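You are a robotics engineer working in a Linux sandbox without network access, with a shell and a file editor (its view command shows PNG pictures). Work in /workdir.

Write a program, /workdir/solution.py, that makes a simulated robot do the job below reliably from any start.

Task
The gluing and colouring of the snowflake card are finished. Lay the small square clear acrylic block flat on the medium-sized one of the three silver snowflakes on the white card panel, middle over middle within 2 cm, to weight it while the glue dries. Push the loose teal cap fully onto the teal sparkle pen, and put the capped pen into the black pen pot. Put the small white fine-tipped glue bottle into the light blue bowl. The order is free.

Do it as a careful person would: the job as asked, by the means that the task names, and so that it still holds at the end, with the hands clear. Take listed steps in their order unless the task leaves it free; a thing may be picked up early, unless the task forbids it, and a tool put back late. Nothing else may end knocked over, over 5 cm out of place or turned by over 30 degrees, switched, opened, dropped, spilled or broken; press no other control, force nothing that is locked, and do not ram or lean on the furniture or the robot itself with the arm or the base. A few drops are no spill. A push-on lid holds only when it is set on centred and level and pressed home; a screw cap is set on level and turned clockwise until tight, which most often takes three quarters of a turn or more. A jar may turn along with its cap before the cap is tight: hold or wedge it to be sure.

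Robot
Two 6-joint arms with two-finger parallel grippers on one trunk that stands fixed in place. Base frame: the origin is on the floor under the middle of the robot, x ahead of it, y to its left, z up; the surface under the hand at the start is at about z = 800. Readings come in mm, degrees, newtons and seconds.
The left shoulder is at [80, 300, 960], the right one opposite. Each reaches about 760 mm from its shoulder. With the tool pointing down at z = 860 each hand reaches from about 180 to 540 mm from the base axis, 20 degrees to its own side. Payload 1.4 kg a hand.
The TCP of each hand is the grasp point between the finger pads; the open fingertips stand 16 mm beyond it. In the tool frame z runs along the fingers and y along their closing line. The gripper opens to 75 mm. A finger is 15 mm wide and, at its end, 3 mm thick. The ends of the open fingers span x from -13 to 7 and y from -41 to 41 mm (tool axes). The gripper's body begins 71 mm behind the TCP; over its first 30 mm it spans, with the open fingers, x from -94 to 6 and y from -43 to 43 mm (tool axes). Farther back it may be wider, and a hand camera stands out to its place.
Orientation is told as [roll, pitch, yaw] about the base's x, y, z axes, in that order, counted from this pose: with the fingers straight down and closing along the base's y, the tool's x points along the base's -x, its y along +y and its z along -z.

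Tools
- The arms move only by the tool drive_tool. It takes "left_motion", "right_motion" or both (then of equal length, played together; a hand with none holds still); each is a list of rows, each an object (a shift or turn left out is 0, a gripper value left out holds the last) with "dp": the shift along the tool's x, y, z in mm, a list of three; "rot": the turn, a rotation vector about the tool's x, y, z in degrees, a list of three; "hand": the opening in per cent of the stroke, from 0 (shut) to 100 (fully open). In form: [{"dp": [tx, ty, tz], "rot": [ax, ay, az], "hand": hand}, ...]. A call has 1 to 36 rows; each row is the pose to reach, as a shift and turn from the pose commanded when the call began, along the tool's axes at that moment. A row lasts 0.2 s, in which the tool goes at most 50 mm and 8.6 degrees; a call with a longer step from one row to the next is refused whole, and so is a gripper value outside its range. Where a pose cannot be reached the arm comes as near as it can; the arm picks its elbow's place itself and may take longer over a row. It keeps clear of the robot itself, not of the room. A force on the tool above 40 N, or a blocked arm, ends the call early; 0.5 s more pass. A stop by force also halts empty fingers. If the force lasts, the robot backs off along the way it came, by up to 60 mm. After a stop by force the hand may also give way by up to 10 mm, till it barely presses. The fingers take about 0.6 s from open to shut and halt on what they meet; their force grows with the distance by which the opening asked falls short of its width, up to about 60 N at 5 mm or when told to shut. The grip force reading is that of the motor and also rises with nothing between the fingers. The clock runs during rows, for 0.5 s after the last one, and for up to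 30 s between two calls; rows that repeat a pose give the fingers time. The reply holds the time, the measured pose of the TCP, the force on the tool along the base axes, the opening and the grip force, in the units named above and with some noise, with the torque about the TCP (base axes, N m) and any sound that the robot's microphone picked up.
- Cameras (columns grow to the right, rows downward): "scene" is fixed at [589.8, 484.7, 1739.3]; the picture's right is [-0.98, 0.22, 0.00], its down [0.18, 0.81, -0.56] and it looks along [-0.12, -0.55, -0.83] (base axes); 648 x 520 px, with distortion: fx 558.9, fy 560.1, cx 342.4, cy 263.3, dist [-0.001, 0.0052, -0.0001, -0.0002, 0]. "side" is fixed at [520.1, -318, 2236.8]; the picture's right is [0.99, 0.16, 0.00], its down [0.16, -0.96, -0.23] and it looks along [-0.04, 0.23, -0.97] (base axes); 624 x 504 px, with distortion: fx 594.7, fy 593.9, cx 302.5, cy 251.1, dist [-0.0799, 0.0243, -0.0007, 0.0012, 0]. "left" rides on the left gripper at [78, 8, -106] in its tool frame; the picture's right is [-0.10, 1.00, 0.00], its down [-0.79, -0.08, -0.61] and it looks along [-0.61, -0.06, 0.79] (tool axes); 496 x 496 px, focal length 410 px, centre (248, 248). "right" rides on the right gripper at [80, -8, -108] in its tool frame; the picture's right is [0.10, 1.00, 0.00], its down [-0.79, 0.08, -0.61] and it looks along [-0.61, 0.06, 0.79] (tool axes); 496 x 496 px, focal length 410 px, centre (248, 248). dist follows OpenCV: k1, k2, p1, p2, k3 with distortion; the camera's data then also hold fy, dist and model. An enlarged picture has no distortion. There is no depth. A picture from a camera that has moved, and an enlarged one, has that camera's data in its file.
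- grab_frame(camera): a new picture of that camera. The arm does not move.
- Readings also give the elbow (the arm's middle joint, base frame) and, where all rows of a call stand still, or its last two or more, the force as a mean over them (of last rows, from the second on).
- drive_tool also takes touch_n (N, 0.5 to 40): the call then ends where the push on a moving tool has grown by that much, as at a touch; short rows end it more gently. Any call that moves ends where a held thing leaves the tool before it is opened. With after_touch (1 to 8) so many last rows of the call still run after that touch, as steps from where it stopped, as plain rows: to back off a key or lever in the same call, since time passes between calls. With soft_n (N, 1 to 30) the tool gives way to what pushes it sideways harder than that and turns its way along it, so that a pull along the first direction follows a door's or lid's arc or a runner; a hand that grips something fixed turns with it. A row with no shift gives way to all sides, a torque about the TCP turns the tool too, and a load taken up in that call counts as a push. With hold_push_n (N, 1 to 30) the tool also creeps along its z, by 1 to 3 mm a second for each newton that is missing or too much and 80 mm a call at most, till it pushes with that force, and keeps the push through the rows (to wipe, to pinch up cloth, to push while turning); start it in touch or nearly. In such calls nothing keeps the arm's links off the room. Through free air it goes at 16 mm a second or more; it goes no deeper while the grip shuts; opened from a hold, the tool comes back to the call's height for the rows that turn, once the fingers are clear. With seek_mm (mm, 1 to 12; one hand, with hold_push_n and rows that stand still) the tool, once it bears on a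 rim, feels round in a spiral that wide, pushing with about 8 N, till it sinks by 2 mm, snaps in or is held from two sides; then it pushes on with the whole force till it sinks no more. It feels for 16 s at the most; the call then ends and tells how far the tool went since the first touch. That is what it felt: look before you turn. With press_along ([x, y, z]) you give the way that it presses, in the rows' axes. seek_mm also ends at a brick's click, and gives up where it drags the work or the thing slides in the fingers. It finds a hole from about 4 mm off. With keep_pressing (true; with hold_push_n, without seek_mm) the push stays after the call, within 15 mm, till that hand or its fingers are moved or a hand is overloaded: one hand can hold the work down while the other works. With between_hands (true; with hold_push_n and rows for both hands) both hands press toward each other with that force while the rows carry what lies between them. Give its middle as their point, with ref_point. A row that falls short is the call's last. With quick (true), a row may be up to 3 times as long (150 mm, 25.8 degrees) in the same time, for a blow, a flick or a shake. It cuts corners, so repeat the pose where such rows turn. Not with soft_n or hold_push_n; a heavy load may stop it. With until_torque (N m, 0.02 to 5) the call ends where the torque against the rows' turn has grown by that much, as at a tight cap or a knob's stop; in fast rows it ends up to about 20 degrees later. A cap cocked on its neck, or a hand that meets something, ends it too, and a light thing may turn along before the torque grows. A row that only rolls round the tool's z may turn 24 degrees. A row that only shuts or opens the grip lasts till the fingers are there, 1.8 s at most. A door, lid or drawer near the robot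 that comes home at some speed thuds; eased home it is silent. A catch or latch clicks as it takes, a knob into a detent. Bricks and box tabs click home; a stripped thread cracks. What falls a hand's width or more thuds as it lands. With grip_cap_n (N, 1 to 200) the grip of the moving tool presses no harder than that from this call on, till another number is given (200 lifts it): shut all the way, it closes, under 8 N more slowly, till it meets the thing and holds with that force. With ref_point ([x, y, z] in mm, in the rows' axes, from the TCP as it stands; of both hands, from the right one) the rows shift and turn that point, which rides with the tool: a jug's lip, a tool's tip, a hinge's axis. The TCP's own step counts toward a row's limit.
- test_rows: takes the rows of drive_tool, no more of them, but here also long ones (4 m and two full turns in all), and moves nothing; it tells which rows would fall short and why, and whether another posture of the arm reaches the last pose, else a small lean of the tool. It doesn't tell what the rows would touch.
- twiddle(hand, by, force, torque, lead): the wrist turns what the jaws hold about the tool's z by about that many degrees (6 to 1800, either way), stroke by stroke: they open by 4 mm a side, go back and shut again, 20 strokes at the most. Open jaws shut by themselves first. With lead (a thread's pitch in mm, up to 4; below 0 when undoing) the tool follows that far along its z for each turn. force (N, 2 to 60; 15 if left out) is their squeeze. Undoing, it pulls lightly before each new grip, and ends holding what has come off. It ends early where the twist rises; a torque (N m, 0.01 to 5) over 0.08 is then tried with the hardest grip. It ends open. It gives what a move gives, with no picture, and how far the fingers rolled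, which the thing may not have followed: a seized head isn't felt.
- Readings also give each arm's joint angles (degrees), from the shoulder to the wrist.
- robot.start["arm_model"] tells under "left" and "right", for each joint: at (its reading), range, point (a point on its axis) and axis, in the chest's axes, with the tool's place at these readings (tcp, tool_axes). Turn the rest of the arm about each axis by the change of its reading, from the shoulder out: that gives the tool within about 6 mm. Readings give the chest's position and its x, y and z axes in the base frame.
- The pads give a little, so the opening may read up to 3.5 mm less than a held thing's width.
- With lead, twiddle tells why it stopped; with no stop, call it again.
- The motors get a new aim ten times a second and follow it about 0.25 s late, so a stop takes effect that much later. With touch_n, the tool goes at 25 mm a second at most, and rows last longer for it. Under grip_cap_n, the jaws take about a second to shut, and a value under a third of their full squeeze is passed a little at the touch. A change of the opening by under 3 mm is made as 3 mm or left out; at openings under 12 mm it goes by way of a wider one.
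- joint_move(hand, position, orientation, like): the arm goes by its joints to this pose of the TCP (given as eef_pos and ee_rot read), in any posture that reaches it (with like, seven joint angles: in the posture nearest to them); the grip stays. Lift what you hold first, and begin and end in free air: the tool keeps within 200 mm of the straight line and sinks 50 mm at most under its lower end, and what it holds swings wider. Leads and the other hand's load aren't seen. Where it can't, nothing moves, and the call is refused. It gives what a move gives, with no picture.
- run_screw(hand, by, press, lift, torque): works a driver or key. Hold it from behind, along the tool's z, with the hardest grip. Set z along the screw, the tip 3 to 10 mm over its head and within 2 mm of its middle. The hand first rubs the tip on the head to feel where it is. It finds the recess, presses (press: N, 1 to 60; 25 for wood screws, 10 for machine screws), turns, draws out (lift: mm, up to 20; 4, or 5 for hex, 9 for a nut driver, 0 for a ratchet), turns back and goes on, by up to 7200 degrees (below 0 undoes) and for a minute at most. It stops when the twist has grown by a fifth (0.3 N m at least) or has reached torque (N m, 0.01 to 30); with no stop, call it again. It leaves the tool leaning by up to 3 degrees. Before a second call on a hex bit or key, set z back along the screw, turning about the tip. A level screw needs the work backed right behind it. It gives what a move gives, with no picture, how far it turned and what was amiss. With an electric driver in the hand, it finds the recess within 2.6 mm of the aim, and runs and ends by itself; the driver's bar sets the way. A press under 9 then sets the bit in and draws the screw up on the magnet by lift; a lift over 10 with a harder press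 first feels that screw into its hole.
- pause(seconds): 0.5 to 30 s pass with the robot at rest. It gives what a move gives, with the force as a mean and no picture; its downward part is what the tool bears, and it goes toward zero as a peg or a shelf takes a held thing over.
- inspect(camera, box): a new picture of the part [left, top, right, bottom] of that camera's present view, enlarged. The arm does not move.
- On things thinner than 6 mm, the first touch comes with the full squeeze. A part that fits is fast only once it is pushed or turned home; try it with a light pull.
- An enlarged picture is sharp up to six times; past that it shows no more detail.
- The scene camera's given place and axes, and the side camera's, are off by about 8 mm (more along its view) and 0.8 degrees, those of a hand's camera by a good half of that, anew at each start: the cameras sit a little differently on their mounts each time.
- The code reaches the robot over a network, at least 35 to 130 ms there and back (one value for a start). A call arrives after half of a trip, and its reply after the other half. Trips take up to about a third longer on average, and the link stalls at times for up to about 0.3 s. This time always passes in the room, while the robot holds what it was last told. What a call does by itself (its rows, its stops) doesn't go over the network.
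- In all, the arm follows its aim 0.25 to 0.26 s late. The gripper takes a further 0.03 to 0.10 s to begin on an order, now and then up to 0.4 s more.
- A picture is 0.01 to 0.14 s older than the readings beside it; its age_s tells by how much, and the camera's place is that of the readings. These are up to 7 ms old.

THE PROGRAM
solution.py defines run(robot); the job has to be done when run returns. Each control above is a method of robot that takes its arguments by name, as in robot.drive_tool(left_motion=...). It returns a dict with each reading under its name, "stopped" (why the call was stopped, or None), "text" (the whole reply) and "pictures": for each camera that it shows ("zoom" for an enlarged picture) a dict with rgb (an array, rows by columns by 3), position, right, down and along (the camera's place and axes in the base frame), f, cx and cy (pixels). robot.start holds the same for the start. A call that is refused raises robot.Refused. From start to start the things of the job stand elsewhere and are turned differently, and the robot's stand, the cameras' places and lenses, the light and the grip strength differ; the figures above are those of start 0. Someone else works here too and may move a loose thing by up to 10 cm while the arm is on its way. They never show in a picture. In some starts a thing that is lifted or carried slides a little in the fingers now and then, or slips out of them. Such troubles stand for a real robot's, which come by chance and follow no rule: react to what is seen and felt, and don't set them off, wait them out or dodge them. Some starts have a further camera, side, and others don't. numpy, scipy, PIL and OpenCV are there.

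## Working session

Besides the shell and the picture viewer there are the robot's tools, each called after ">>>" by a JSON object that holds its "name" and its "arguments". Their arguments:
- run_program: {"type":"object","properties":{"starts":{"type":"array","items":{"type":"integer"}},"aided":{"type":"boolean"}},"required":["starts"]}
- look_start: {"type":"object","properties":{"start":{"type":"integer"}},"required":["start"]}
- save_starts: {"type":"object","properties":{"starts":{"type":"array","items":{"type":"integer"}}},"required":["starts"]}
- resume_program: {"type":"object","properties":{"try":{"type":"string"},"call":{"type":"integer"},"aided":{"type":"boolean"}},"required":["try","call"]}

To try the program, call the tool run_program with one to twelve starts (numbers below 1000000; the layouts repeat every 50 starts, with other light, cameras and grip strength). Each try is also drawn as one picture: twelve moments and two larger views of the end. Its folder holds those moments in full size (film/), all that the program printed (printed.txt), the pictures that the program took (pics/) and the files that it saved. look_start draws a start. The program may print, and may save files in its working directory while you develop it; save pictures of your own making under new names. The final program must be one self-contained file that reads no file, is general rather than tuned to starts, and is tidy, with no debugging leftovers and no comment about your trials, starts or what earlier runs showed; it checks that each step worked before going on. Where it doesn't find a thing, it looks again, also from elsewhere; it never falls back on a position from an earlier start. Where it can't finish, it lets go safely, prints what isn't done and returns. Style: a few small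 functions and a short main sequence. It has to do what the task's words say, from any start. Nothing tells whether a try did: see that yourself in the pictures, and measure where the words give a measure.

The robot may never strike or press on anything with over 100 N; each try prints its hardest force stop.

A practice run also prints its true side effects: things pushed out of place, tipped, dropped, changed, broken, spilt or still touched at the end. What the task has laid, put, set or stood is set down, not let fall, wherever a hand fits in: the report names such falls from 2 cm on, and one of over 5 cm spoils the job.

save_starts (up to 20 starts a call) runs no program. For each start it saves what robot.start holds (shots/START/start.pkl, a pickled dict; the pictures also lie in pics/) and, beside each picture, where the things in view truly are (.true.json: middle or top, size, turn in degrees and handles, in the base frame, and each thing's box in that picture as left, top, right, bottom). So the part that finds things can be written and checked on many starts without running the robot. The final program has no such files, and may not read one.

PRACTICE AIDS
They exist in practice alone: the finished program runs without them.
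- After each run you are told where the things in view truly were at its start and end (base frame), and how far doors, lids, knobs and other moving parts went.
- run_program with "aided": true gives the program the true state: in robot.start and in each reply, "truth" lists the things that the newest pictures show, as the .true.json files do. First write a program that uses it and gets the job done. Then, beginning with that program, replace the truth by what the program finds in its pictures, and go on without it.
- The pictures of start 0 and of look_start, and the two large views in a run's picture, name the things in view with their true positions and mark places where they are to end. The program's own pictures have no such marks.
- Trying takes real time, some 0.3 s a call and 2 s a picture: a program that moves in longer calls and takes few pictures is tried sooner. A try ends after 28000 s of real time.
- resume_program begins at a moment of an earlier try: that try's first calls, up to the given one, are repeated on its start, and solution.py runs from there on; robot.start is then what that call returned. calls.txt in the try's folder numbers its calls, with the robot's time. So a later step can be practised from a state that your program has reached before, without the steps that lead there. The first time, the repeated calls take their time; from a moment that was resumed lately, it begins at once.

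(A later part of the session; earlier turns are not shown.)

```bash
cd /workdir; cat src/30_arm.py src/40_calib.py
```

```text
# ---------------------------------------------------------------- the arms

FULL_OPENING = 75.0
FINGERTIPS = np.array([[6.0, -39.0, 16.0], [6.0, 39.0, 16.0]])
PADS = np.array([-3.0, 0.0, 10.0])  # where the fingers pinch a thin thing
TRUNK = np.array([[0, y, 135, 905] for y in range(-400, 401, 50)], float)
TABLE_TOP = np.array([[500, 0, 2000, TABLE + 5]])
EMPTY_WAITS = [(290, 340, 1090, 0)]  # x, y, z and heading of the left hand
LOADED_WAITS = [(440, 220, 1130, 0), (430, 40, 1100, -35), (440, 480, 1130, 25)]


@lru_cache
def hand_points(opening):
    """Points all over the hand and its camera, in tool axes."""
    points = []
    for z in range(16, -57, -12):
        for x in np.linspace(7, max(-94, -5 - 1.05 * (16 - z) - 1.3 * max(0, -27 - z)), 8):
            points += [(x, s * (opening / 2 + t), z) for s in (-1, 1) for t in (0, 3 + 0.3 * (16 - z))]
    points += product(np.linspace(-94, 6, 8), np.linspace(-45, 45, 7), (-71, -86, -101))
    points += [(-44, 0, z) + 33 * level(a) for z in range(-120, -201, -20) for a in range(0, 360, 30)]
    points += [(x, y, -120) for x in range(-10, 80, 10) for y in (-10, 10)]
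    points += [(89 + x, y, z - 120) for x, z in ((17, 2), (-17, -2), (2, -17), (-2, 17)) for y in (-22, 0, 22)]
    return np.array(points, float)


def gap_to(balls, posts):
    """The least gap between balls (x, y, z, radius) and upright cylinders (x, y, radius, top)."""
    beside = cdist(balls[:, :2], posts[:, :2]) - posts[:, 2]
    return (np.maximum(beside, balls[:, 2:3] - posts[:, 3]) - balls[:, 3:]).min()


def gap_between(balls, others):
    return (cdist(balls[:, :3], others[:, :3]) - balls[:, 3:] - others[:, 3]).min()


def as_row(step):
    return {"dp": list(step[:3]), "rot": list(step[3:])}


def eased(count):
    t = np.arange(1, count + 1) / count
    return t * t * (3 - 2 * t)


class Arm:
    """One arm, worked in true poses: its readings are corrected by what calibration found."""

    def __init__(self, robot, name, readings):
        self.robot, self.name, self.side, self.readings = robot, name, SIDES[name], readings
        self.mount = compose(inverse(self.read_pose()), camera_pose(robot.start["pictures"][name]))
        self.home = self.read_pose()
        self.errors = np.zeros(24)  # joint offsets, sag, the offsets of tool and camera, and a shift
        self.grey = np.full(3, 170.0)
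        self.held = None  # what it holds, with its pose in tool axes
        self.as_gripped = None  # its camera's view of that before the lift
        self.partner = None

    def read_pose(self):
        axes = Rotation.from_euler("xyz", self.readings[self.name + "_ee_rot"], degrees=True).as_matrix()
        return np.array(self.readings[self.name + "_eef_pos"], float), axes @ TOOL_DOWN

    def to_true(self, read):
        """Each joint is off by its own offset, by sag, and by its share, to first order, of a fixed shift."""
        q, behind, ahead = (solve_joints(self.side, shifted(read, t * self.errors[21:]))[0] for t in (0, -0.01, 0.01))
        levers = np.array([[1, 0.6, 0.25], [0, 1, 0.4], [0, 0, 1]]) @ np.sin(link_angles(q))
        bend = np.sin(np.radians(min(q[2] - FOREARM_BEND, 90))) ** 2
        share = 50 * (ahead - behind) * bend / (bend + 0.009)
        bent = q + self.errors[:6] + np.r_[0, self.errors[6:9] * levers, 0, 0] + share
        tool = compose(read, compose(inverse(forward(self.side, q)), forward(self.side, bent)))
        return nudge(tool, self.errors[9:15])

    def aim(self, true):
        """The pose that is read at a true one, and the room to the arm's limits, less if it is not quite met."""
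        q, room = solve_joints(self.side, true)
        read, tries = shifted(forward(self.side, q - self.errors[:6]), -self.errors[21:]), []
        while len(tries) < 7 and (len(tries) < 2 or tries[-1][0] > 0.1):
            rest = compose(inverse(self.to_true(read)), true)
            tries.append((np.linalg.norm(rest[0]), compose(read, rest)))
            read = tries[-1][1]
        miss, read = min(tries, key=lambda attempt: attempt[0])
        return read, min(room, solve_joints(self.side, read)[1] - 5 * miss)

    def to_read(self, true):
        return self.aim(true)[0]

    def pose(self):
        return self.to_true(self.read_pose())

    def opening(self):
        return self.readings[self.name + "_grip_width"]

    def room(self, pose):
        return self.aim(pose)[1]

    def corrected(self, picture):
        tool = self.to_true(compose(camera_pose(picture), inverse(self.mount)))
        return compose(tool, nudge(self.mount, self.errors[15:21]))

    def holding(self):
        """The pose of what it holds."""
        return compose(self.pose(), self.held.pose)

    def carrying(self, pose):
        """The hand's pose that puts what it holds at this pose."""
        return compose(pose, inverse(self.held.pose))

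    def check_hold(self):
        if self.held and self.opening() < self.held.shape.width() - 5:
            name, self.held = self.held.shape.name, None
            raise Trouble(f"the {self.name} hand has lost the {name}")

    def balls(self, pose, opening=None):
        """Balls that cover the forearm, the hand and what it holds."""
        points = hand_points(round(self.opening() if opening is None else opening))
        if self.held:
            body = self.held.shape.points()
            spine = np.linspace(body.min(axis=0) * X, body.max(axis=0) * X, 12)
            points = np.vstack([points, placed(self.held.pose, np.vstack([body[::3], spine]))])
        elbow, wrist, joint = arm_points(self.side, solve_joints(self.side, pose)[0])
        outward = np.cross(joint - wrist, np.cross(Z, joint - [60, 300 * self.side, 0]))
        links = np.vstack([np.linspace(elbow, wrist, 8), joint, joint - 65 * unit(outward)])
        return np.vstack([np.c_[placed(pose, points), np.zeros(len(points))], np.c_[links, np.full(len(links), 42)]])

    def clearance(self, pose, posts, opening=None):
        return gap_to(self.balls(pose, opening), np.vstack([TRUNK, posts]))

    def drive(self, steps, **options):
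        """Run rows, given as steps from the present aim. A stop of the call is Trouble."""
        self.call([as_row(step) for step in steps], **options)
        if self.readings["stopped"]:
            raise Trouble(f"{self.name} hand: {self.readings['stopped']}")
        self.check_hold()

    def call(self, rows, **options):
        self.readings.update(self.robot.drive_tool(**{self.name + "_motion": rows}, **options))

    def grip(self, opening, force=200):
        self.call([{"hand": min(100.0, 100 * opening / FULL_OPENING)}], grip_cap_n=force)

    def step(self, goal, speed=60):
        """One straight move from where the hand is read to be, which also takes out its lag."""
        step = difference(self.read_pose(), self.to_read(goal))
        rows = max(np.linalg.norm(step[:3]) / (0.2 * speed), np.linalg.norm(step[3:]) / 4)
        self.drive([step * t for t in eased(min(int(rows) + 1, 36))])

    def shift(self, vector, speed=25):
        """Move the aim without turning it, which leaves the wrist's friction undisturbed."""
        rows = int(np.linalg.norm(vector) / (0.2 * speed)) + 2
        self.drive([np.r_[vector @ self.pose()[1] * t, 0, 0, 0] for t in eased(rows)])

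    def settle(self, goal, within=1.2, tries=5):
        for _ in range(tries):
            miss = difference(self.pose(), goal)
            if np.linalg.norm(miss[:3]) < within and np.linalg.norm(miss[3:]) < 0.5 * within:
                break
            self.step(goal)

    def slide(self, goal, stops=(0.3, 0.7, 1.0), speed=60):
        """Go along a straight line, coming back onto it at each stop."""
        start = self.pose()
        for t in stops:
            self.step(nudge(start, difference(start, goal) * t), speed)

    def joint_path(self, poses):
        joints = [solve_joints(self.side, self.to_read(pose))[0] for pose in poses]
        return np.vstack([np.linspace(a, b, int(abs(b - a).max() / 2.5) + 2) for a, b in zip(joints, joints[1:])])

    def route(self, goal, posts):
        """A joint path to the goal that keeps off the posts, the table and the other arm, rising only as needed."""
        if self.room(goal) < 0:
            raise Trouble(f"the {self.name} hand does not reach so far")
        start, routes = self.pose(), []
        other = self.partner.balls(self.partner.pose())
        groups = [TRUNK, TABLE_TOP, *posts[:, None]]

        def gaps(pose):
            balls = self.balls(pose)
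            return np.array([gap_between(balls, other), *(gap_to(balls, group) for group in groups)])

        wanted = np.minimum(25, np.minimum(gaps(start), gaps(goal)) - 3)
        for first, last in sorted(product((0, 50, 110, 180, 260), repeat=2), key=sum):
            path = self.joint_path([start, self.raised(start, first), self.raised(goal, last), goal])
            least = np.min([gaps(self.to_true(forward(self.side, q))) for q in path], axis=0)
            if (least >= wanted).all():
                return path
            routes.append((least[least < wanted].min(), path))
        gap, path = max(routes, key=lambda route: route[0])
        if gap < 5:
            raise Trouble(f"the {self.name} hand finds no free way")
        return path

    def raised(self, pose, height):
        """The pose so much higher, its fingers swung forward as far as the arm needs for that."""
        hinge = level(bearing(pose[0] - [60, 300 * self.side, 0]) - 90)
        options = [(pose[0] + Z * height, turn(hinge * swing) @ pose[1]) for swing in range(0, 50, 10)]
        return next((option for option in options if height and self.room(option) > 3), pose)

    def travel(self, goal, posts):
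        """Follow a free route, slowly where the arm is stretched, and let the hand come to rest."""
        path = self.route(goal, posts)
        poses = [forward(self.side, q) for q in path]
        legs = np.array([difference(a, b) for a, b in zip(poses, poses[1:])])
        stretch = 1 / np.sin(np.radians(np.clip(path[:, 2] - FOREARM_BEND, 18, 90)))
        spans = (np.linalg.norm(legs[:, :3], axis=1) / 30, np.linalg.norm(legs[:, 3:], axis=1) / 5,
                 15 * abs(np.diff(stretch)))
        clock = np.cumsum(np.r_[0, np.max(spans, axis=0) + 1e-3])
        places = np.interp(eased(int(clock[-1]) + 2) * clock[-1], clock, np.arange(len(clock)))
        rows = [nudge(poses[int(t)], legs[min(int(t), len(legs) - 1)] * (t % 1)) for t in places] + 6 * poses[-1:]
        base = self.read_pose()
        for first in range(0, len(rows), 36):
            self.drive([difference(base, row) for row in rows[first:first + 36]])
            base = rows[first:first + 36][-1]
        self.settle(goal, within=4, tries=2)

    def park(self, posts, *sights):
        """Wait out of the way and clear of these lines of sight; with a load, well over the table."""
        options = [(np.array([x, y * self.side, z]), attitude(heading * self.side, 48))
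                   for x, y, z, heading in (LOADED_WAITS if self.held else EMPTY_WAITS)]
        avoided = np.vstack([self.partner.balls(self.partner.pose()), *sights])
        pose = max(options, key=lambda pose: min(gap_between(self.balls(pose), avoided), 20))
        if np.linalg.norm(self.pose()[0] - pose[0]) > 15:
            self.travel(pose, posts)

    def view(self, picture):
        return View(picture, self.corrected(picture), self.grey)


class FixedCamera:
    """A camera in the room, with the correction to its given pose."""

    def __init__(self, robot, name):
        self.robot, self.name = robot, name
        self.error, self.grey = np.zeros(6), np.full(3, 170.0)

    def view(self, picture):
        return View(picture, nudge(camera_pose(picture), self.error), self.grey)

    def sight(self, thing):
        """Balls that fill its line of sight to a thing."""
        eye = self.robot.start["pictures"][self.name]["position"]
        return np.linspace([*thing.pose[0], thing.shape.width() / 2 + 20], [*eye, 0], 60)


def look(camera, points=None):
    """A new view from an arm's or a fixed camera, enlarged to show the points if any are given."""
    robot, name = camera.robot, camera.name
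    if points is None:
        return camera.view(robot.grab_frame(camera=name)["pictures"][name])
    whole = camera.view(robot.start["pictures"][name])
    if isinstance(camera, Arm):
        whole.pose = compose(camera.pose(), nudge(camera.mount, camera.errors[15:21]))
    size = np.array(whole.picture["rgb"].shape[1::-1])
    pixels = whole.project(np.reshape(points, (-1, 3))).clip(0, size)
    half = size * np.clip((np.ptp(pixels, axis=0) / size).max(), 1 / 6, 1) / 2
    middle = np.clip((pixels.min(axis=0) + pixels.max(axis=0)) / 2, half, size - half)
    box = [int(round(v)) for v in (*(middle - half), *(middle + half))]
    return camera.view(robot.inspect(camera=name, box=box)["pictures"]["zoom"])


# ---------------------------------------------------------------- calibration

ERROR_SPREAD = np.r_[0.3, 0.4, 0.5, 4, 3, 4, [0.3] * 3, [1.2] * 3, 0.3, 0.3, 0.8, 4, 4, 7, [0.3] * 3, [30] * 3]
VIEW_SPREAD = np.r_[np.full(3, 1.0), np.full(3, 0.15)]


def viewpoints(arm, target, posts):
    """Free poses, each as unlike the earlier ones as can be, whose camera looks down on the target."""
    ahead, options = bearing(target - [60, 300 * arm.side, 0]), []
    for swing, pitch, roll, aside, distance in product(range(-60, 61, 20), (45, 55, 65, 75, 85), range(-90, 91, 30),
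                                                       (-0.3, 0, 0.3), (220, 280, 340, 400)):
        axes = attitude(ahead + swing, pitch, roll)
        sight = axes @ arm.mount[1] @ unit(np.array([aside, -0.36, 1]))
        pose = target - distance * sight - axes @ arm.mount[0], axes
        if sight[2] < -0.45 and pose[0][2] > TABLE + 85:
            q, room = solve_joints(arm.side, pose)
            if room > 6:
                options.append((pose, q))
    joints = np.array([q for _, q in options]) * [2, 1, 1, 1, 1.5, 0.7]
    novelty = 1000 - np.linalg.norm(joints - joints.mean(axis=0), axis=1)
    while novelty.max() > 0:
        best = np.argmax(novelty)
        if arm.clearance(options[best][0], posts) > 40:
            yield options[best][0]
            novelty = np.minimum(novelty, np.linalg.norm(joints - joints[best], axis=1))
        novelty[best] = 0


def survey_mat(arm, flake, posts):
    """Pictures of the mat from varied postures, each with the camera's pose over the mat."""
    pictures, sightings = [], []
    for pose in islice(viewpoints(arm, flake, posts), 14):
        arm.travel(pose, posts)
        view = look(arm)
        pictures.append(view.picture)
        over_mat = pose_over_mat(view, flake)
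        if over_mat is not None:
            sightings.append((view.picture, over_mat))
            arm.grey = mat_colour(view, flake)
        if len(sightings) == 6:
            break
    arm.park(posts)
    if len(sightings) < 3:
        raise Trouble(f"the {arm.name} camera does not make out the mat")
    return sightings, fingertip_pixels(pictures)


def calibrate(arms, surveys, flake):
    """Fit each arm's errors so that its camera poses agree with the mat. Gives the mat's pose."""

    def misfit(x):
        mat, parts = (at_height(x, CARD), turn(Z * x[2])), [x[2:3] / 1.0]
        for arm, (sightings, tips), errors in zip(arms, surveys, x[3:].reshape(len(arms), -1)):
            arm.errors = errors
            own_view = View(sightings[0][0], nudge(arm.mount, errors[15:21]), arm.grey)
            parts += [errors / ERROR_SPREAD, (arm.to_true(arm.home)[0] - arm.home[0]) / 2]
            parts += [(own_view.project(FINGERTIPS) - tips).ravel()]
            parts += [difference(arm.corrected(picture), compose(mat, over_mat)) / VIEW_SPREAD
                      for picture, over_mat in sightings]
        return np.concatenate(parts)

    x = least_squares(misfit, np.r_[flake[:2], np.zeros(1 + len(arms) * len(ERROR_SPREAD))]).x
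    x = least_squares(misfit, x, loss="soft_l1", f_scale=2).x
    misfit(x)
    return at_height(x, CARD), turn(Z * x[2])


def calibrate_fixed(camera, mat):
    view = look(camera, patch(mat[0], 200, 200))
    over_mat = pose_over_mat(view, mat[0])
    if over_mat is not None:
        camera.error = difference(camera_pose(view.picture), compose(mat, over_mat))
    camera.grey = mat_colour(view, mat[0])
```

```bash
cd /workdir; cat src/60_handling.py; cat dev/kept.py; cat dev/build.sh; cat dev/m_g.py 2>/dev/null | head -120
```

```text
# ---------------------------------------------------------------- picking up and setting down

@dataclass
class Grasp:
    """A way to take a thing, told in the thing's own frame."""
    arm: Arm
    heading: float
    pitch: float
    along: float  # from the thing's origin to the fingertips, along the hand's heading
    merit: float = 0.0
    height: float = 1.5  # of the hand's lowest point over what the thing lies on

    def pose(self, sighting):
        heading = bearing(sighting.pose[1][:, 0]) + self.heading
        axes, ground = attitude(heading, self.pitch), sighting.pose[0][2] - sighting.shape.height
        point = sighting.pose[0] + self.along * level(heading) - 10 * axes[:, 2]
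        return at_height(point, ground + self.height - (hand_points(0) @ axes[2]).min()), axes

    def hover(self, sighting):
        """The pose from which the hand's camera looks down on it as steeply as it can with all of it in view."""
        pose = nudge(self.pose(sighting), np.r_[-85 * Z, 0, 0, 0])
        points = placed(inverse(pose), placed(sighting.pose, sighting.shape.points())) - self.arm.mount[0]
        return nudge(pose, np.r_[X * (points[:, 0] + 0.22 * points[:, 2]).max(), 0, 0, 0])


def gape_for(shape):
    return min(shape.width() + 24, FULL_OPENING)


def best_grasp(bench, sighting, grasps):
    """Of the grasps within reach, the one with the most merit and room, or None, after its rating."""
    posts, gape, rated = bench.posts(sighting.shape.name), gape_for(sighting.shape), []
    for grasp in grasps:
        arm, pose, hover = grasp.arm, grasp.pose(sighting), grasp.hover(sighting)
        room = min(arm.room(p) for p in (pose, hover, shifted(pose, 40 * Z)))
        if room > 3:
            gap = min(arm.clearance(pose, posts, gape), arm.clearance(shifted(pose, 40 * Z), posts, gape),
                      arm.clearance(hover, posts, FULL_OPENING))
            if gap > -8:
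                rated.append((grasp.merit + min(room, 12) + min(gap, 30) + 3 * min(gap, 8), grasp))
    return max(rated, key=lambda option: option[0], default=(-999, None))


def confirm(bench, arm, before):
    """Look at a thing again from close by. It is Trouble if it is not where it was seen.

    A tilted thing seems shifted from here, so a place at which it was found twice over is believed.
    """
    view, shape = look(arm), before.shape
    now = refine(view, match(view, shape, before.pose, 24, 1.5, range(-15, 16, 5) if len(shape.turns) > 1 else [0])[0])
    if now.score > 0.07 and np.linalg.norm(now.pose[0] - before.pose[0]) < 14:
        return now
    if bench.doubts(before) and before.score + now.score > 2 * shape.enough:
        return before
    bench.doubted.append(before)
    raise Trouble(f"the {shape.name} is no longer where it was seen")


def take_hold(arm, thing, force):
    """Shut the fingers on a thing and note how it lies between them: centred, and square to them."""
    arm.grip(0, force)
    if not -5 < arm.opening() - thing.shape.width() < 4:
        raise Trouble(f"the {arm.name} hand misses the {thing.shape.name}")
    place, axes = compose(inverse(arm.pose()), thing.pose)
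    side = axes[:, 0] if abs(axes[1, 0]) < 0.7 else axes[:, 1]
    arm.held = Sighting(thing.shape, (place * [1, 0, 1], turn_onto(side, side * [1, 0, 1]) @ axes))


def lift(bench, sighting, grasp):
    """Look at a thing again from close by, grip it and lift it. Gives the arm."""
    arm = grasp.arm
    if arm.held:
        empty_hands(bench)
    arm.partner.park(bench.posts())
    arm.grip(FULL_OPENING)
    arm.travel(grasp.hover(sighting), bench.posts())
    closer = confirm(bench, arm, sighting)
    bench.doubted.append(sighting)
    pose = grasp.pose(closer)
    arm.grip(gape_for(sighting.shape))
    arm.slide(shifted(pose, 35 * Z), (0.5, 1))
    arm.slide(pose, (0.4, 0.8, 1), speed=40)
    arm.settle(pose, within=1.5, tries=2)
    take_hold(arm, closer, sighting.shape.squeeze)
    arm.as_gripped = look(arm)
    del bench.seen[sighting.shape.name], bench.doubted[-1]
    arm.slide(shifted(pose, 40 * Z), (0.4, 1), speed=50)
    return arm


def has_slid(arm):
    """Whether the edges that a thing had when it was gripped are gone from their place in the hand's picture."""
    views = arm.as_gripped, look(arm)
    pixels = views[1].project(placed(arm.holding(), arm.held.shape.points())).astype(int).clip(3, 492)
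    (left, top), (right, bottom) = pixels.min(axis=0), pixels.max(axis=0)
    then, now = (edge_field(np.log(view.picture["rgb"] + 8.0, dtype=np.float32)) for view in views)
    then, now = then[top:bottom, left:right], now[top - 3:bottom + 3, left - 3:right + 3]
    return cv2.matchTemplate(now, then, cv2.TM_CCORR).max() < 0.3 * (then**2).sum()


def pick_up(bench, sighting, grasps):
    """Lift a thing in the best of these ways. If it lies too far or badly for all, it is first moved to the middle."""
    grasp = best_grasp(bench, sighting, grasps)[1]
    if grasp:
        return lift(bench, sighting, grasp)
    shape, others = sighting.shape, []
    period, length = min(shape.turns.stop, 180), np.ptp(shape.points()[:, 0])
    for arm, heading, pitch, part in product(bench.arms, range(0, 360, 10), (37, 42, 50, 60, 75, 90),
                                             (-0.35, -0.2, 0, 0.25)):
        skew = min(heading % period, -heading % period)
        if skew <= 30:
            merit = pitch / 10 - skew / 2 - 40 * abs(part) - 40 * bool(arm.held)
            others.append(Grasp(arm, heading, pitch, part * length, merit))
    grasp = best_grasp(bench, sighting, others)[1]
    if not grasp:
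        raise Trouble(f"no hand can get at the {shape.name}")
    set_down(bench, lift(bench, sighting, grasp), grasps)
    raise Trouble(f"the {shape.name} had to be moved first")


def let_go(arm, back, extra=12):
    """Open just enough and draw the fingers away by that shift."""
    arm.grip(arm.opening() + extra)
    arm.held = None
    arm.slide(shifted(arm.pose(), back), (0.3, 1))


def resting(arm):
    """The hand's pitch at which what it holds comes down squarely on the table, and the TCP's height then."""
    points = np.vstack([hand_points(0), placed(arm.held.pose, arm.held.shape.points())])

    def awkwardness(pitch):
        up = attitude(0, pitch)[2]
        slope = arm.held.pose[1][:, 0] @ up
        return arm.held.pose[0] @ up - (points @ up).min() + 40 * abs(slope) * np.sqrt(1.001 - slope**2)

    pitch = min(range(36, 114), key=awkwardness)
    return pitch, TABLE + 1 - (points @ attitude(0, pitch)[2]).min()


def set_down(bench, arm, grasps=()):
    """Lay what a hand holds on the bare table before the mat, where there is room and one of these grasps will work."""
    (pitch, height), held = resting(arm), arm.held

    def merit(pose):
        room = min(arm.room(pose), arm.room(shifted(pose, 40 * Z)), 10)
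        gap = min(arm.clearance(pose, bench.posts(), FULL_OPENING), 40)
        place, axes = compose(pose, held.pose)
        lying = Sighting(held.shape, on_table(held.shape, place, bearing(axes[:, 0])))
        regrasp = best_grasp(bench, lying, grasps if room > 3 and gap > 5 else ())[0]
        return regrasp + 5 * room + gap - (abs(place[1]) + place[0]) / 8

    pose = max(((at_height((bench.mat[0] - MAT_HALF[0] - x, y), height), attitude(heading, pitch))
                for x, y, heading in product((90, 130, 170), range(-120, 121, 40), range(-90, 91, 20))), key=merit)
    arm.partner.park(bench.posts())
    arm.travel(shifted(pose, 40 * Z), bench.posts())
    arm.slide(pose, (0.5, 0.85, 1), speed=30)
    let_go(arm, 50 * Z)
    bench.seen[held.shape.name] = Sighting(held.shape, on_table(held.shape, compose(pose, held.pose)[0]), 1.0)
    bench.find(held.shape)


def empty_hands(bench):
    """Lay down what the hands hold. A pen that is held by its end is first passed to the other hand."""
    for arm in bench.arms:
        if arm.held and resting(arm)[1] > TABLE + 60:
            with suppress(Trouble):
                pass_pen(bench, arm, ACROSS_FINGERS[arm.partner.name])
                arm = arm.partner
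        if arm.held:
            set_down(bench, arm)


def holder(bench, shape):
    return next((arm for arm in bench.arms if arm.held and arm.held.shape is shape), None)


# ---------------------------------------------------------------- the glue

def pick_up_glue(bench):
    grasps = [Grasp(bench.right, heading, pitch, 0, -abs(pitch - 65) / 4 - heading / 30, 3)
              for heading, pitch in product((0, 180), range(45, 91, 5))]
    return pick_up(bench, bench.find(BOTTLE), grasps)


def glue_is_in(bowl, camera):
    guess = at_height(bowl.pose[0], TABLE + 25), np.eye(3)
    view = look(camera, None if isinstance(camera, Arm) else patch(guess[0], 80, 80))
    return match(view, BOTTLE, guess, 20, 1.5, BOTTLE.turns)[0].score > 0.09


def put_glue_in_bowl(bench):
    bowl = bench.find(BOWL)
    if not holder(bench, BOTTLE) and BOTTLE.name not in bench.seen and any(glue_is_in(bowl, c) for c in bench.cameras):
        return
    arm = holder(bench, BOTTLE) or pick_up_glue(bench)
    bed, nozzle_up = at_height(bowl.pose[0], TABLE + 29), turn(Y * -16)
    options = [arm.carrying((bed - 2 * level(heading), turn(Z * heading) @ nozzle_up)) for heading in range(0, 360, 10)]
    posts = bench.posts(BOWL.name)
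    pose = max(options, key=lambda p: min(arm.room(p), arm.room(shifted(p, 55 * Z)), arm.clearance(p, posts), 40))
    arm.travel(shifted(pose, 55 * Z), bench.posts())
    pose = shifted(pose, confirm(bench, arm, bowl).pose[0] - bowl.pose[0])
    arm.slide(pose, (0.5, 0.85, 1), speed=40)
    let_go(arm, 60 * Z)
    if not glue_is_in(confirm(bench, arm, bowl), arm):
        raise Trouble("the glue bottle is not seen in the bowl")


# ---------------------------------------------------------------- the block

def block_on_flake(bench, arm, held):
    """The hand's pose that sets the block, so held, down on the snowflake, after what that pose is worth.

    At the end of the arm's reach the hand comes in flatter and the block is laid a little short.
    Its lowest edge stays just clear of the snowflake, which it would otherwise lever up.
    """
    ahead, options = bearing(bench.flake - [60, 300 * arm.side, 0]), []
    pitch, corners = np.degrees(np.arcsin(-held[1][2, 2])), placed(held, BLOCK.points())
    for short, tilt in product(range(0, 16, 3), range(0, 21, 2)):
        up = attitude(0, pitch - tilt)[2]
        lowest = min((hand_points(48) @ up).min(), (corners @ up).min() - 3)
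        drop = (corners @ up).min() - lowest
        for swing in (0, -15, 15, -30, 30):
            axes = attitude(ahead + swing, pitch - tilt)
            pose = at_height(bench.flake - short * level(ahead) - axes @ held[0], CARD + 2.5 - lowest), axes
            if drop > 30 or (room := arm.room(pose)) < 2:
                break
            gap = min(arm.clearance(pose, bench.posts(BLOCK.name), FULL_OPENING), 25)
            options.append((gap + min(room, 10) / 2 - short**2 / 8 - tilt - 2 * drop - abs(swing) / 10, pose))
            if gap == 25:
                break
    return max(options, key=lambda option: option[0], default=(-999, None))


def pick_up_block(bench):
    block, grasps = bench.find(BLOCK), []
    if block.shape is STANDING_BLOCK:
        from_the_side = [Grasp(arm, heading, 37, 0, height=25) for arm, heading in product(bench.arms, (0, 180))]
        set_down(bench, pick_up(bench, block, from_the_side))
        raise Trouble("the block had to be laid flat first")
    for arm, pitch, along in product(bench.arms, (42, 46, 52, 60), (-20, -14, -7, 0)):
        held = compose(inverse(Grasp(arm, 0, pitch, along).pose(block)), block.pose)
        merit = block_on_flake(bench, arm, held)[0] + along / 3 + pitch / 5
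        grasps += [Grasp(arm, heading, pitch, along, merit) for heading in range(0, 360, 90) if merit > -500]
    if not grasps:
        raise Trouble("the snowflake is out of reach")
    return pick_up(bench, block, grasps)


def follow_flake(bench):
    """Note it if the card has been moved."""
    flake, score = find_flake(look(bench.cameras[0], patch(bench.flake, 150, 150)), bench.flake, 135)
    if score > 0.06 and np.linalg.norm(flake - bench.flake) > 6:
        bench.flake = flake


def check_block(bench, laid):
    """See that the block lies on the middle of the snowflake, and lies still."""
    follow_flake(bench)
    for camera in bench.lookouts():
        view = look(camera, patch(laid[0], 80, 80))
        block = refine(view, match(view, BLOCK, laid, 30, 1.5, range(-20, 21, 5))[0])
        if block.score > BLOCK.enough:
            bench.pause(8)
            later = bench.seen[BLOCK.name] = refine(look(camera, patch(laid[0], 80, 80)), block)
            if np.linalg.norm(later.pose[0] - bench.flake) < 18 and np.linalg.norm(later.pose[0] - block.pose[0]) < 4:
                return
            break
    raise Trouble("the block is not seen at rest in the middle of the snowflake")


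def lay_block_on_flake(bench):
    follow_flake(bench)
    arm = holder(bench, BLOCK) or pick_up_block(bench)
    follow_flake(bench)
    pose = block_on_flake(bench, arm, arm.held.pose)[1]
    if pose is None:
        raise Trouble("the snowflake is out of reach")
    back = 35 * Z - 20 * level(bearing(pose[1][:, 2]))
    arm.travel(shifted(pose, back), bench.posts())
    if bench.regrips < 2 and has_slid(arm):
        bench.regrips += 1
        set_down(bench, arm)
        raise Trouble("the block had slid in the fingers")
    arm.slide(shifted(pose, 8 * Z), (0.6, 1), speed=40)
    arm.slide(pose, (0.6, 1), speed=30)
    laid = at_height(arm.holding()[0], CARD + BLOCK.height), turn(Z * bearing(arm.holding()[1][:, 0]))
    let_go(arm, back, extra=16)
    bench.park()
    check_block(bench, laid)


import sys,glob,pickle;sys.path.insert(0,'/workdir/dev')
from sol import *
from mont import grid,save
np.set_printoptions(precision=1,suppress=True,linewidth=200)
def kept(pattern,*tags):
    for d in sorted(glob.glob(f'/workdir/runs/{pattern}/keep.pkl')):
        f=open(d,'rb')
        while True:
            try: tag,views,T,*more=pickle.load(f)
            except EOFError: break
            if tag in tags:
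                vs=[View({**p,'rgb':cv2.imdecode(p['rgb'],1)},pose,g) for p,pose,g in views]
                yield (d.split('/')[-2],tag,vs,T,*more)
def draw(v,shape,pose,col=(255,0,0)):
    im=v.picture['rgb'].copy()
    for pts,_ in shape.parts:
        px=v.project(placed(pose,pts));cv2.polylines(im,[cv2.convexHull(np.int32(px*8))],True,col,1,cv2.LINE_AA,3)
    return im
import json
from rp import pic,fake
from summ import truth
def runviews(run):
    """all pictures of a run as (name, View)"""
    st=pickle.load(open(f'/workdir/runs/{run}/state.pkl','rb'));b=Bench(fake(run))
    for a,e,g in zip(b.arms,st['errors'],st['grey']): a.errors,a.grey=e,g
    for c,(e,g) in zip(b.cameras,st['cams']): c.error,c.grey=e,g
    b.flake=st['flake'];b.mat=b.flake+MAT_MIDDLE;out=[]
    for f in sorted(glob.glob(f'/workdir/runs/{run}/pics/*.png'),key=lambda f:int(f.split('/')[-1].split('_')[0])):
        n=f.split('/')[-1][:-4];out.append(n)
    def get(n):
        p=pic(f'/workdir/runs/{run}/pics/{n}');k=n.split('_')[1]
        if k=='zoom':
            c=[c for c in b.cameras if np.linalg.norm(np.subtract(p['position'],b.left.robot.start['pictures'][c.name]['position']))<1]
            cam=c[0] if c else b.left if p['position'][1]>0 else b.right
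        else: cam={c.name:c for c in b.cameras+b.arms}[k]
        return cam.view(p)
    return b,out,get
#!/bin/bash
# build.sh [extra]: concatenates the parts (plus a dev main) into solution.py
cd /workdir; cat src/[0-9]*.py > dev/sol.py; cp dev/sol.py solution.py
[ -n "$1" ] && cat dev/devlog.py dev/$1 >> solution.py
python3 -m py_compile solution.py
python3 dev/lint.py solution.py
NAMES={'pen':'teal sparkle pen','capped pen':'teal sparkle pen','cap':'teal pen cap','pen pot':'pen pot','glue bottle':'fine-tip glue bottle','block':'small acrylic block','bowl':'blue sorting bowl'}
WATCH={};CARRIED=set();OFF={}
_PM=[];_MS=[];KEEP=[];LAST=[];BENCH=[]
def keep(tag,views,*more):
    def slim(v):
        p=dict(v.picture);p['rgb']=cv2.imencode('.png',p['rgb'])[1];return (p,v.pose,v.grey)
    with open('keep.pkl','ab') as f: pickle.dump((tag,[slim(v) for v in (views if isinstance(views,(list,tuple)) else [views])],dict(TRUTH),*more),f)
def watch(bench,r,tag):
    held={NAMES[a.held.shape.name]:a for a in bench.arms if a.held}
    if any(a.held and a.held.shape is CAPPED_PEN for a in bench.arms): held['teal pen cap']=None
    for t in r.get('truth') or []:
        n=t['name'];c=np.array(t['centre'],float)
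        if n in held:
            a=held[n];WATCH.pop(n,None)
            if a:
                d=a.pose()[1].T@(c-a.holding()[0])
                if np.linalg.norm(d-OFF.get((n,a.name),0))>8: LOG(f"   ~held {n} {a.name} off in tool by",d,tag,bench.left.readings['time']);OFF[n,a.name]=d
        elif n not in ('pen','pencil','glue nozzle') and bench.left.readings['time']>=0:
            if n in WATCH and np.linalg.norm(WATCH[n][0]-c)>3.5 and n not in CARRIED: LOG(f"   ~MOVED {n}",WATCH[n][0],'->',c,f"yaw {t['yaw']} tilt {t['tilt']} between {WATCH[n][1]:.0f}s and {bench.left.readings['time']:.0f}s")
            CARRIED.discard(n);WATCH[n]=c,bench.left.readings['time']
class Spy:
    def __init__(s,r): s._r=r;s.bench=None
    def __getattr__(s,n):
        f=getattr(s._r,n)
        if n not in ('grab_frame','inspect'): return f
        def g(**k):
            r=f(**k);note_truth(r)
            if s.bench: watch(s.bench,r,k['camera'])
            return r
        return g
def after(n,hook):
    G=globals();f=G[n]
    def g(*a,**k):
        r=f(*a,**k);hook(r,*a,**k);return r
    G[n]=g
def spy_on(robot,bench=None):
    G=globals();spy=Spy(robot);note_truth(robot.start)
    if bench:
        for x in bench.arms+bench.cameras: x.robot=spy
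    bench=spy.bench=bench or Bench(spy);trace(bench);watch(bench,robot.start,'start');BENCH.append(bench)
    now=lambda: f"{bench.left.readings['time']:.0f}s"
    G['print']=lambda *a: LOG(now(),'PRINT',*a)
    for n in ('get_ready','put_glue_in_bowl','pass_pen','cap_pen','put_pen_in_pot','lay_block_on_flake','set_down'):
        after(n,lambda r,*a,n=n: LOG('==',n,now(),*[solve_joints(x.side,x.read_pose())[0].round() for x in bench.arms]))
    def ready(r,b):
        report(bench,robot);LOG('  fixed',*[(c.name,c.error) for c in bench.cameras])
        pickle.dump(dict(errors=[a.errors for a in bench.arms],grey=[a.grey for a in bench.arms],cams=[(c.error,c.grey) for c in bench.cameras],flake=bench.flake,seen={k:(s.shape is STANDING_CAP,s.pose) for k,s in bench.seen.items()}),open('state.pkl','wb'))
    after('get_ready',ready)
    cf=G['confirm']
    def confirm(b,arm,before):
        try: r=cf(b,arm,before)
        except Trouble:
            keep('confirm!',LAST[-1],before.shape.name,before.pose)
            raise
        keep('confirm',LAST[-1],before.shape.name,before.pose)
        LOG('  confirm',r.shape.name,round(r.score,2),r.pose[0]-before.pose[0]);return r
    G['confirm']=confirm
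    lg=G['let_go']
    def let_go(arm,*a,**k):
        CARRIED.add(NAMES[arm.held.shape.name])
        if arm.held.shape is CAPPED_PEN: CARRIED.add('teal pen cap')
        lg(arm,*a,**k)
    G['let_go']=let_go
    def looked(v,*a): LAST[:]=LAST[-2:]+[v]
    after('look',looked)
    def tri(r,views,pose,*shapes):
        d=difference(pose,r[0]);d[3]=0;shape=shapes[-1]
        if shape.name=='cap': _MS.append('/'.join('%.2f'%x for x in r[1])+':%.0f'%np.linalg.norm(d[:3]))
        if shape is MOUTH: LOG('  mouth',np.round(r[1],2).tolist(),d[:3])
        if len(views)==1 and shape is MOUTH: keep('mouth',views,pose,bench.left.pose())
        if max(r[1])<0.25 or shape is CAPPED_PEN: keep('tri',views,shape.name,pose)
        if max(r[1])<0.25 or abs(d).max()>6 or shape is CAPPED_PEN: LOG(f'   hold {shape.name}',np.round(r[1],2).tolist(),d)
    after('triangulate',tri)
    sh=Arm.shift
    def shift(s,v,**k):
        if bench.left.held and bench.right.held:
            o,ax=cap_offset(bench),s.holding()[1][:,0];_CAP.append(f'{o@ax:.0f}/{np.linalg.norm(o-(o@ax)*ax):.1f}')
        sh(s,v,**k)
    Arm.shift=shift
    def pressed(r,b,forces):
        if _CAP: LOG('  creep',len(_CAP),*_CAP[-60:],'ang',np.degrees(b.right.holding()[1].T@b.left.holding()[1][:,0])[1:]);_CAP.clear()
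        if _MS: LOG('  capfit',*_MS[-40:]);_MS.clear()
        if r: LOG('  push',forces[-1],[k for k in b.left.readings if not k.startswith(('left','right'))])
    after('press_together',pressed)
    def gl(r,b,c):
        sc=match(LAST[-1],BOTTLE,(at_height(b.pose[0], TABLE + 25), np.eye(3)),20,1.5,BOTTLE.turns)[0].score;LOG('CHECK glue',c.name,r,round(sc,2),'bowl',round(b.score,2))
    after('glue_is_in',gl)
    after('put_glue_in_bowl',lambda r,b: [glue_is_in(b.find(BOWL),c) for c in b.cameras])
    after('get_ready',lambda r,b: [glue_is_in(b.seen['bowl'],c) for c in b.cameras])
    after('teal_over',lambda r,p,c: LOG('  teal',c.name,round(r)))
    after('check_block',lambda r,b,laid: LOG('CHECK block',round(b.seen['block'].score,2),'seen',b.seen['block'].pose[0]-b.flake,'true',np.subtract(TRUTH['small acrylic block']['centre'],TRUTH['medium silver snowflake']['centre']) if TRUTH else ''))
    after('refine',lambda r,v,g: g.shape is BLOCK and bench.flake is not None and np.linalg.norm(g.pose[0]-bench.flake)<25 and LOG('  blockfit',r.pose[0]-bench.flake,round(r.score,2)))
    after('find_flake',lambda r,v,near,half: half==135 and LOG('  flake',r[0]-near,round(r[1],3)))
    st=Arm.step;steps=[0];lp=G['lower_pen']
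    def lower(*a):
        steps[0]=0
        try: lp(*a)
        finally: LOG('  potmiss',*_PM);_PM.clear()
    G['lower_pen']=lower
    def step(s,goal,speed=60):
        st(s,goal,speed)
        if s.held and s.held.shape is CAPPED_PEN and speed==40 and TRUTH and 'pen pot' in bench.seen and np.linalg.norm((s.holding()[0]-bench.seen['pen pot'].pose[0])[:2])<70:
            steps[0]+=1;_PM.append('%.0f/%.0f'%(np.linalg.norm((s.pose()[0]-goal[0])[:2]),(s.pose()[0]-goal[0])[2]))
            if steps[0] in (4,12): POTLOG(bench,steps[0]+1)
    Arm.step=step
    return bench
_run,_Bench=run,Bench
def run(robot):
    try:
        bench=spy_on(robot);globals()['Bench']=lambda r: bench
        if 'tweak' in globals(): tweak(bench)
        _run(robot)
    except Exception: LOG('CRASH',traceback.format_exc()[-900:])
_hs=has_slid
def has_slid(arm):
    r=_hs(arm);now=LAST[-1];pixels = now.project(placed(arm.holding(), arm.held.shape.points())).astype(int).clip(3, 492)
    (left, top), (right, bottom) = pixels.min(axis=0), pixels.max(axis=0)
    fw,fn=(edge_field(np.log(view.picture["rgb"] + 8.0, dtype=np.float32)) for view in (arm.as_gripped,now));fw=fw[top:bottom, left:right]
    sc=cv2.matchTemplate(fn[top - 3:bottom + 3, left - 3:right + 3], fw, cv2.TM_CCORR).max()/(fw**2).sum()
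    b=TRUTH.get('small acrylic block');keep('blockhold',[now,arm.as_gripped],arm.holding(),arm.pose(),arm.held.pose)
```

```bash
cd /workdir; for r in runs/05[7-9]* runs/060*; do echo -n "$(basename $r): "; grep -h "teal s" $r/printed.txt 2>/dev/null | tr -s ' ' | tr '\n' ';'; echo; done 2>/dev/null | head -70; ls runs | tail -14; ls runs/$(ls runs | tail -1)
```

```text
057_start100: 
057_start101: 
057_start102: 
057_start103: 
057_start104: 
057_start105: 
057_start106: 
057_start129: 
057_start133: 
057_start34: 
057_start79: 
057_start87: 
058_start107: 
058_start108: 
058_start109: 
058_start110: 
058_start111: 
058_start113: 
058_start114: 
058_start115: 
058_start117: 
058_start118: 
058_start119: 
058_start129: 
059_start111: 
059_start119: 
059_start120: 
059_start121: 
059_start123: 
059_start124: 
059_start125: 
059_start161: 
060_start126: 
060_start128: 
060_start131: 
060_start132: 
060_start135: 
060_start136: 
060_start138: 
060_start139: 
060_start150: 
060_start152: 
060_start153: 
060_start154: 
059_start125
059_start161
060_start126
060_start128
060_start131
060_start132
060_start135
060_start136
060_start138
060_start139
060_start150
060_start152
060_start153
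060_start154
calls.txt
film
film.png
keep.pkl
log.txt
pics
printed.txt
solution.py
state.pkl
```

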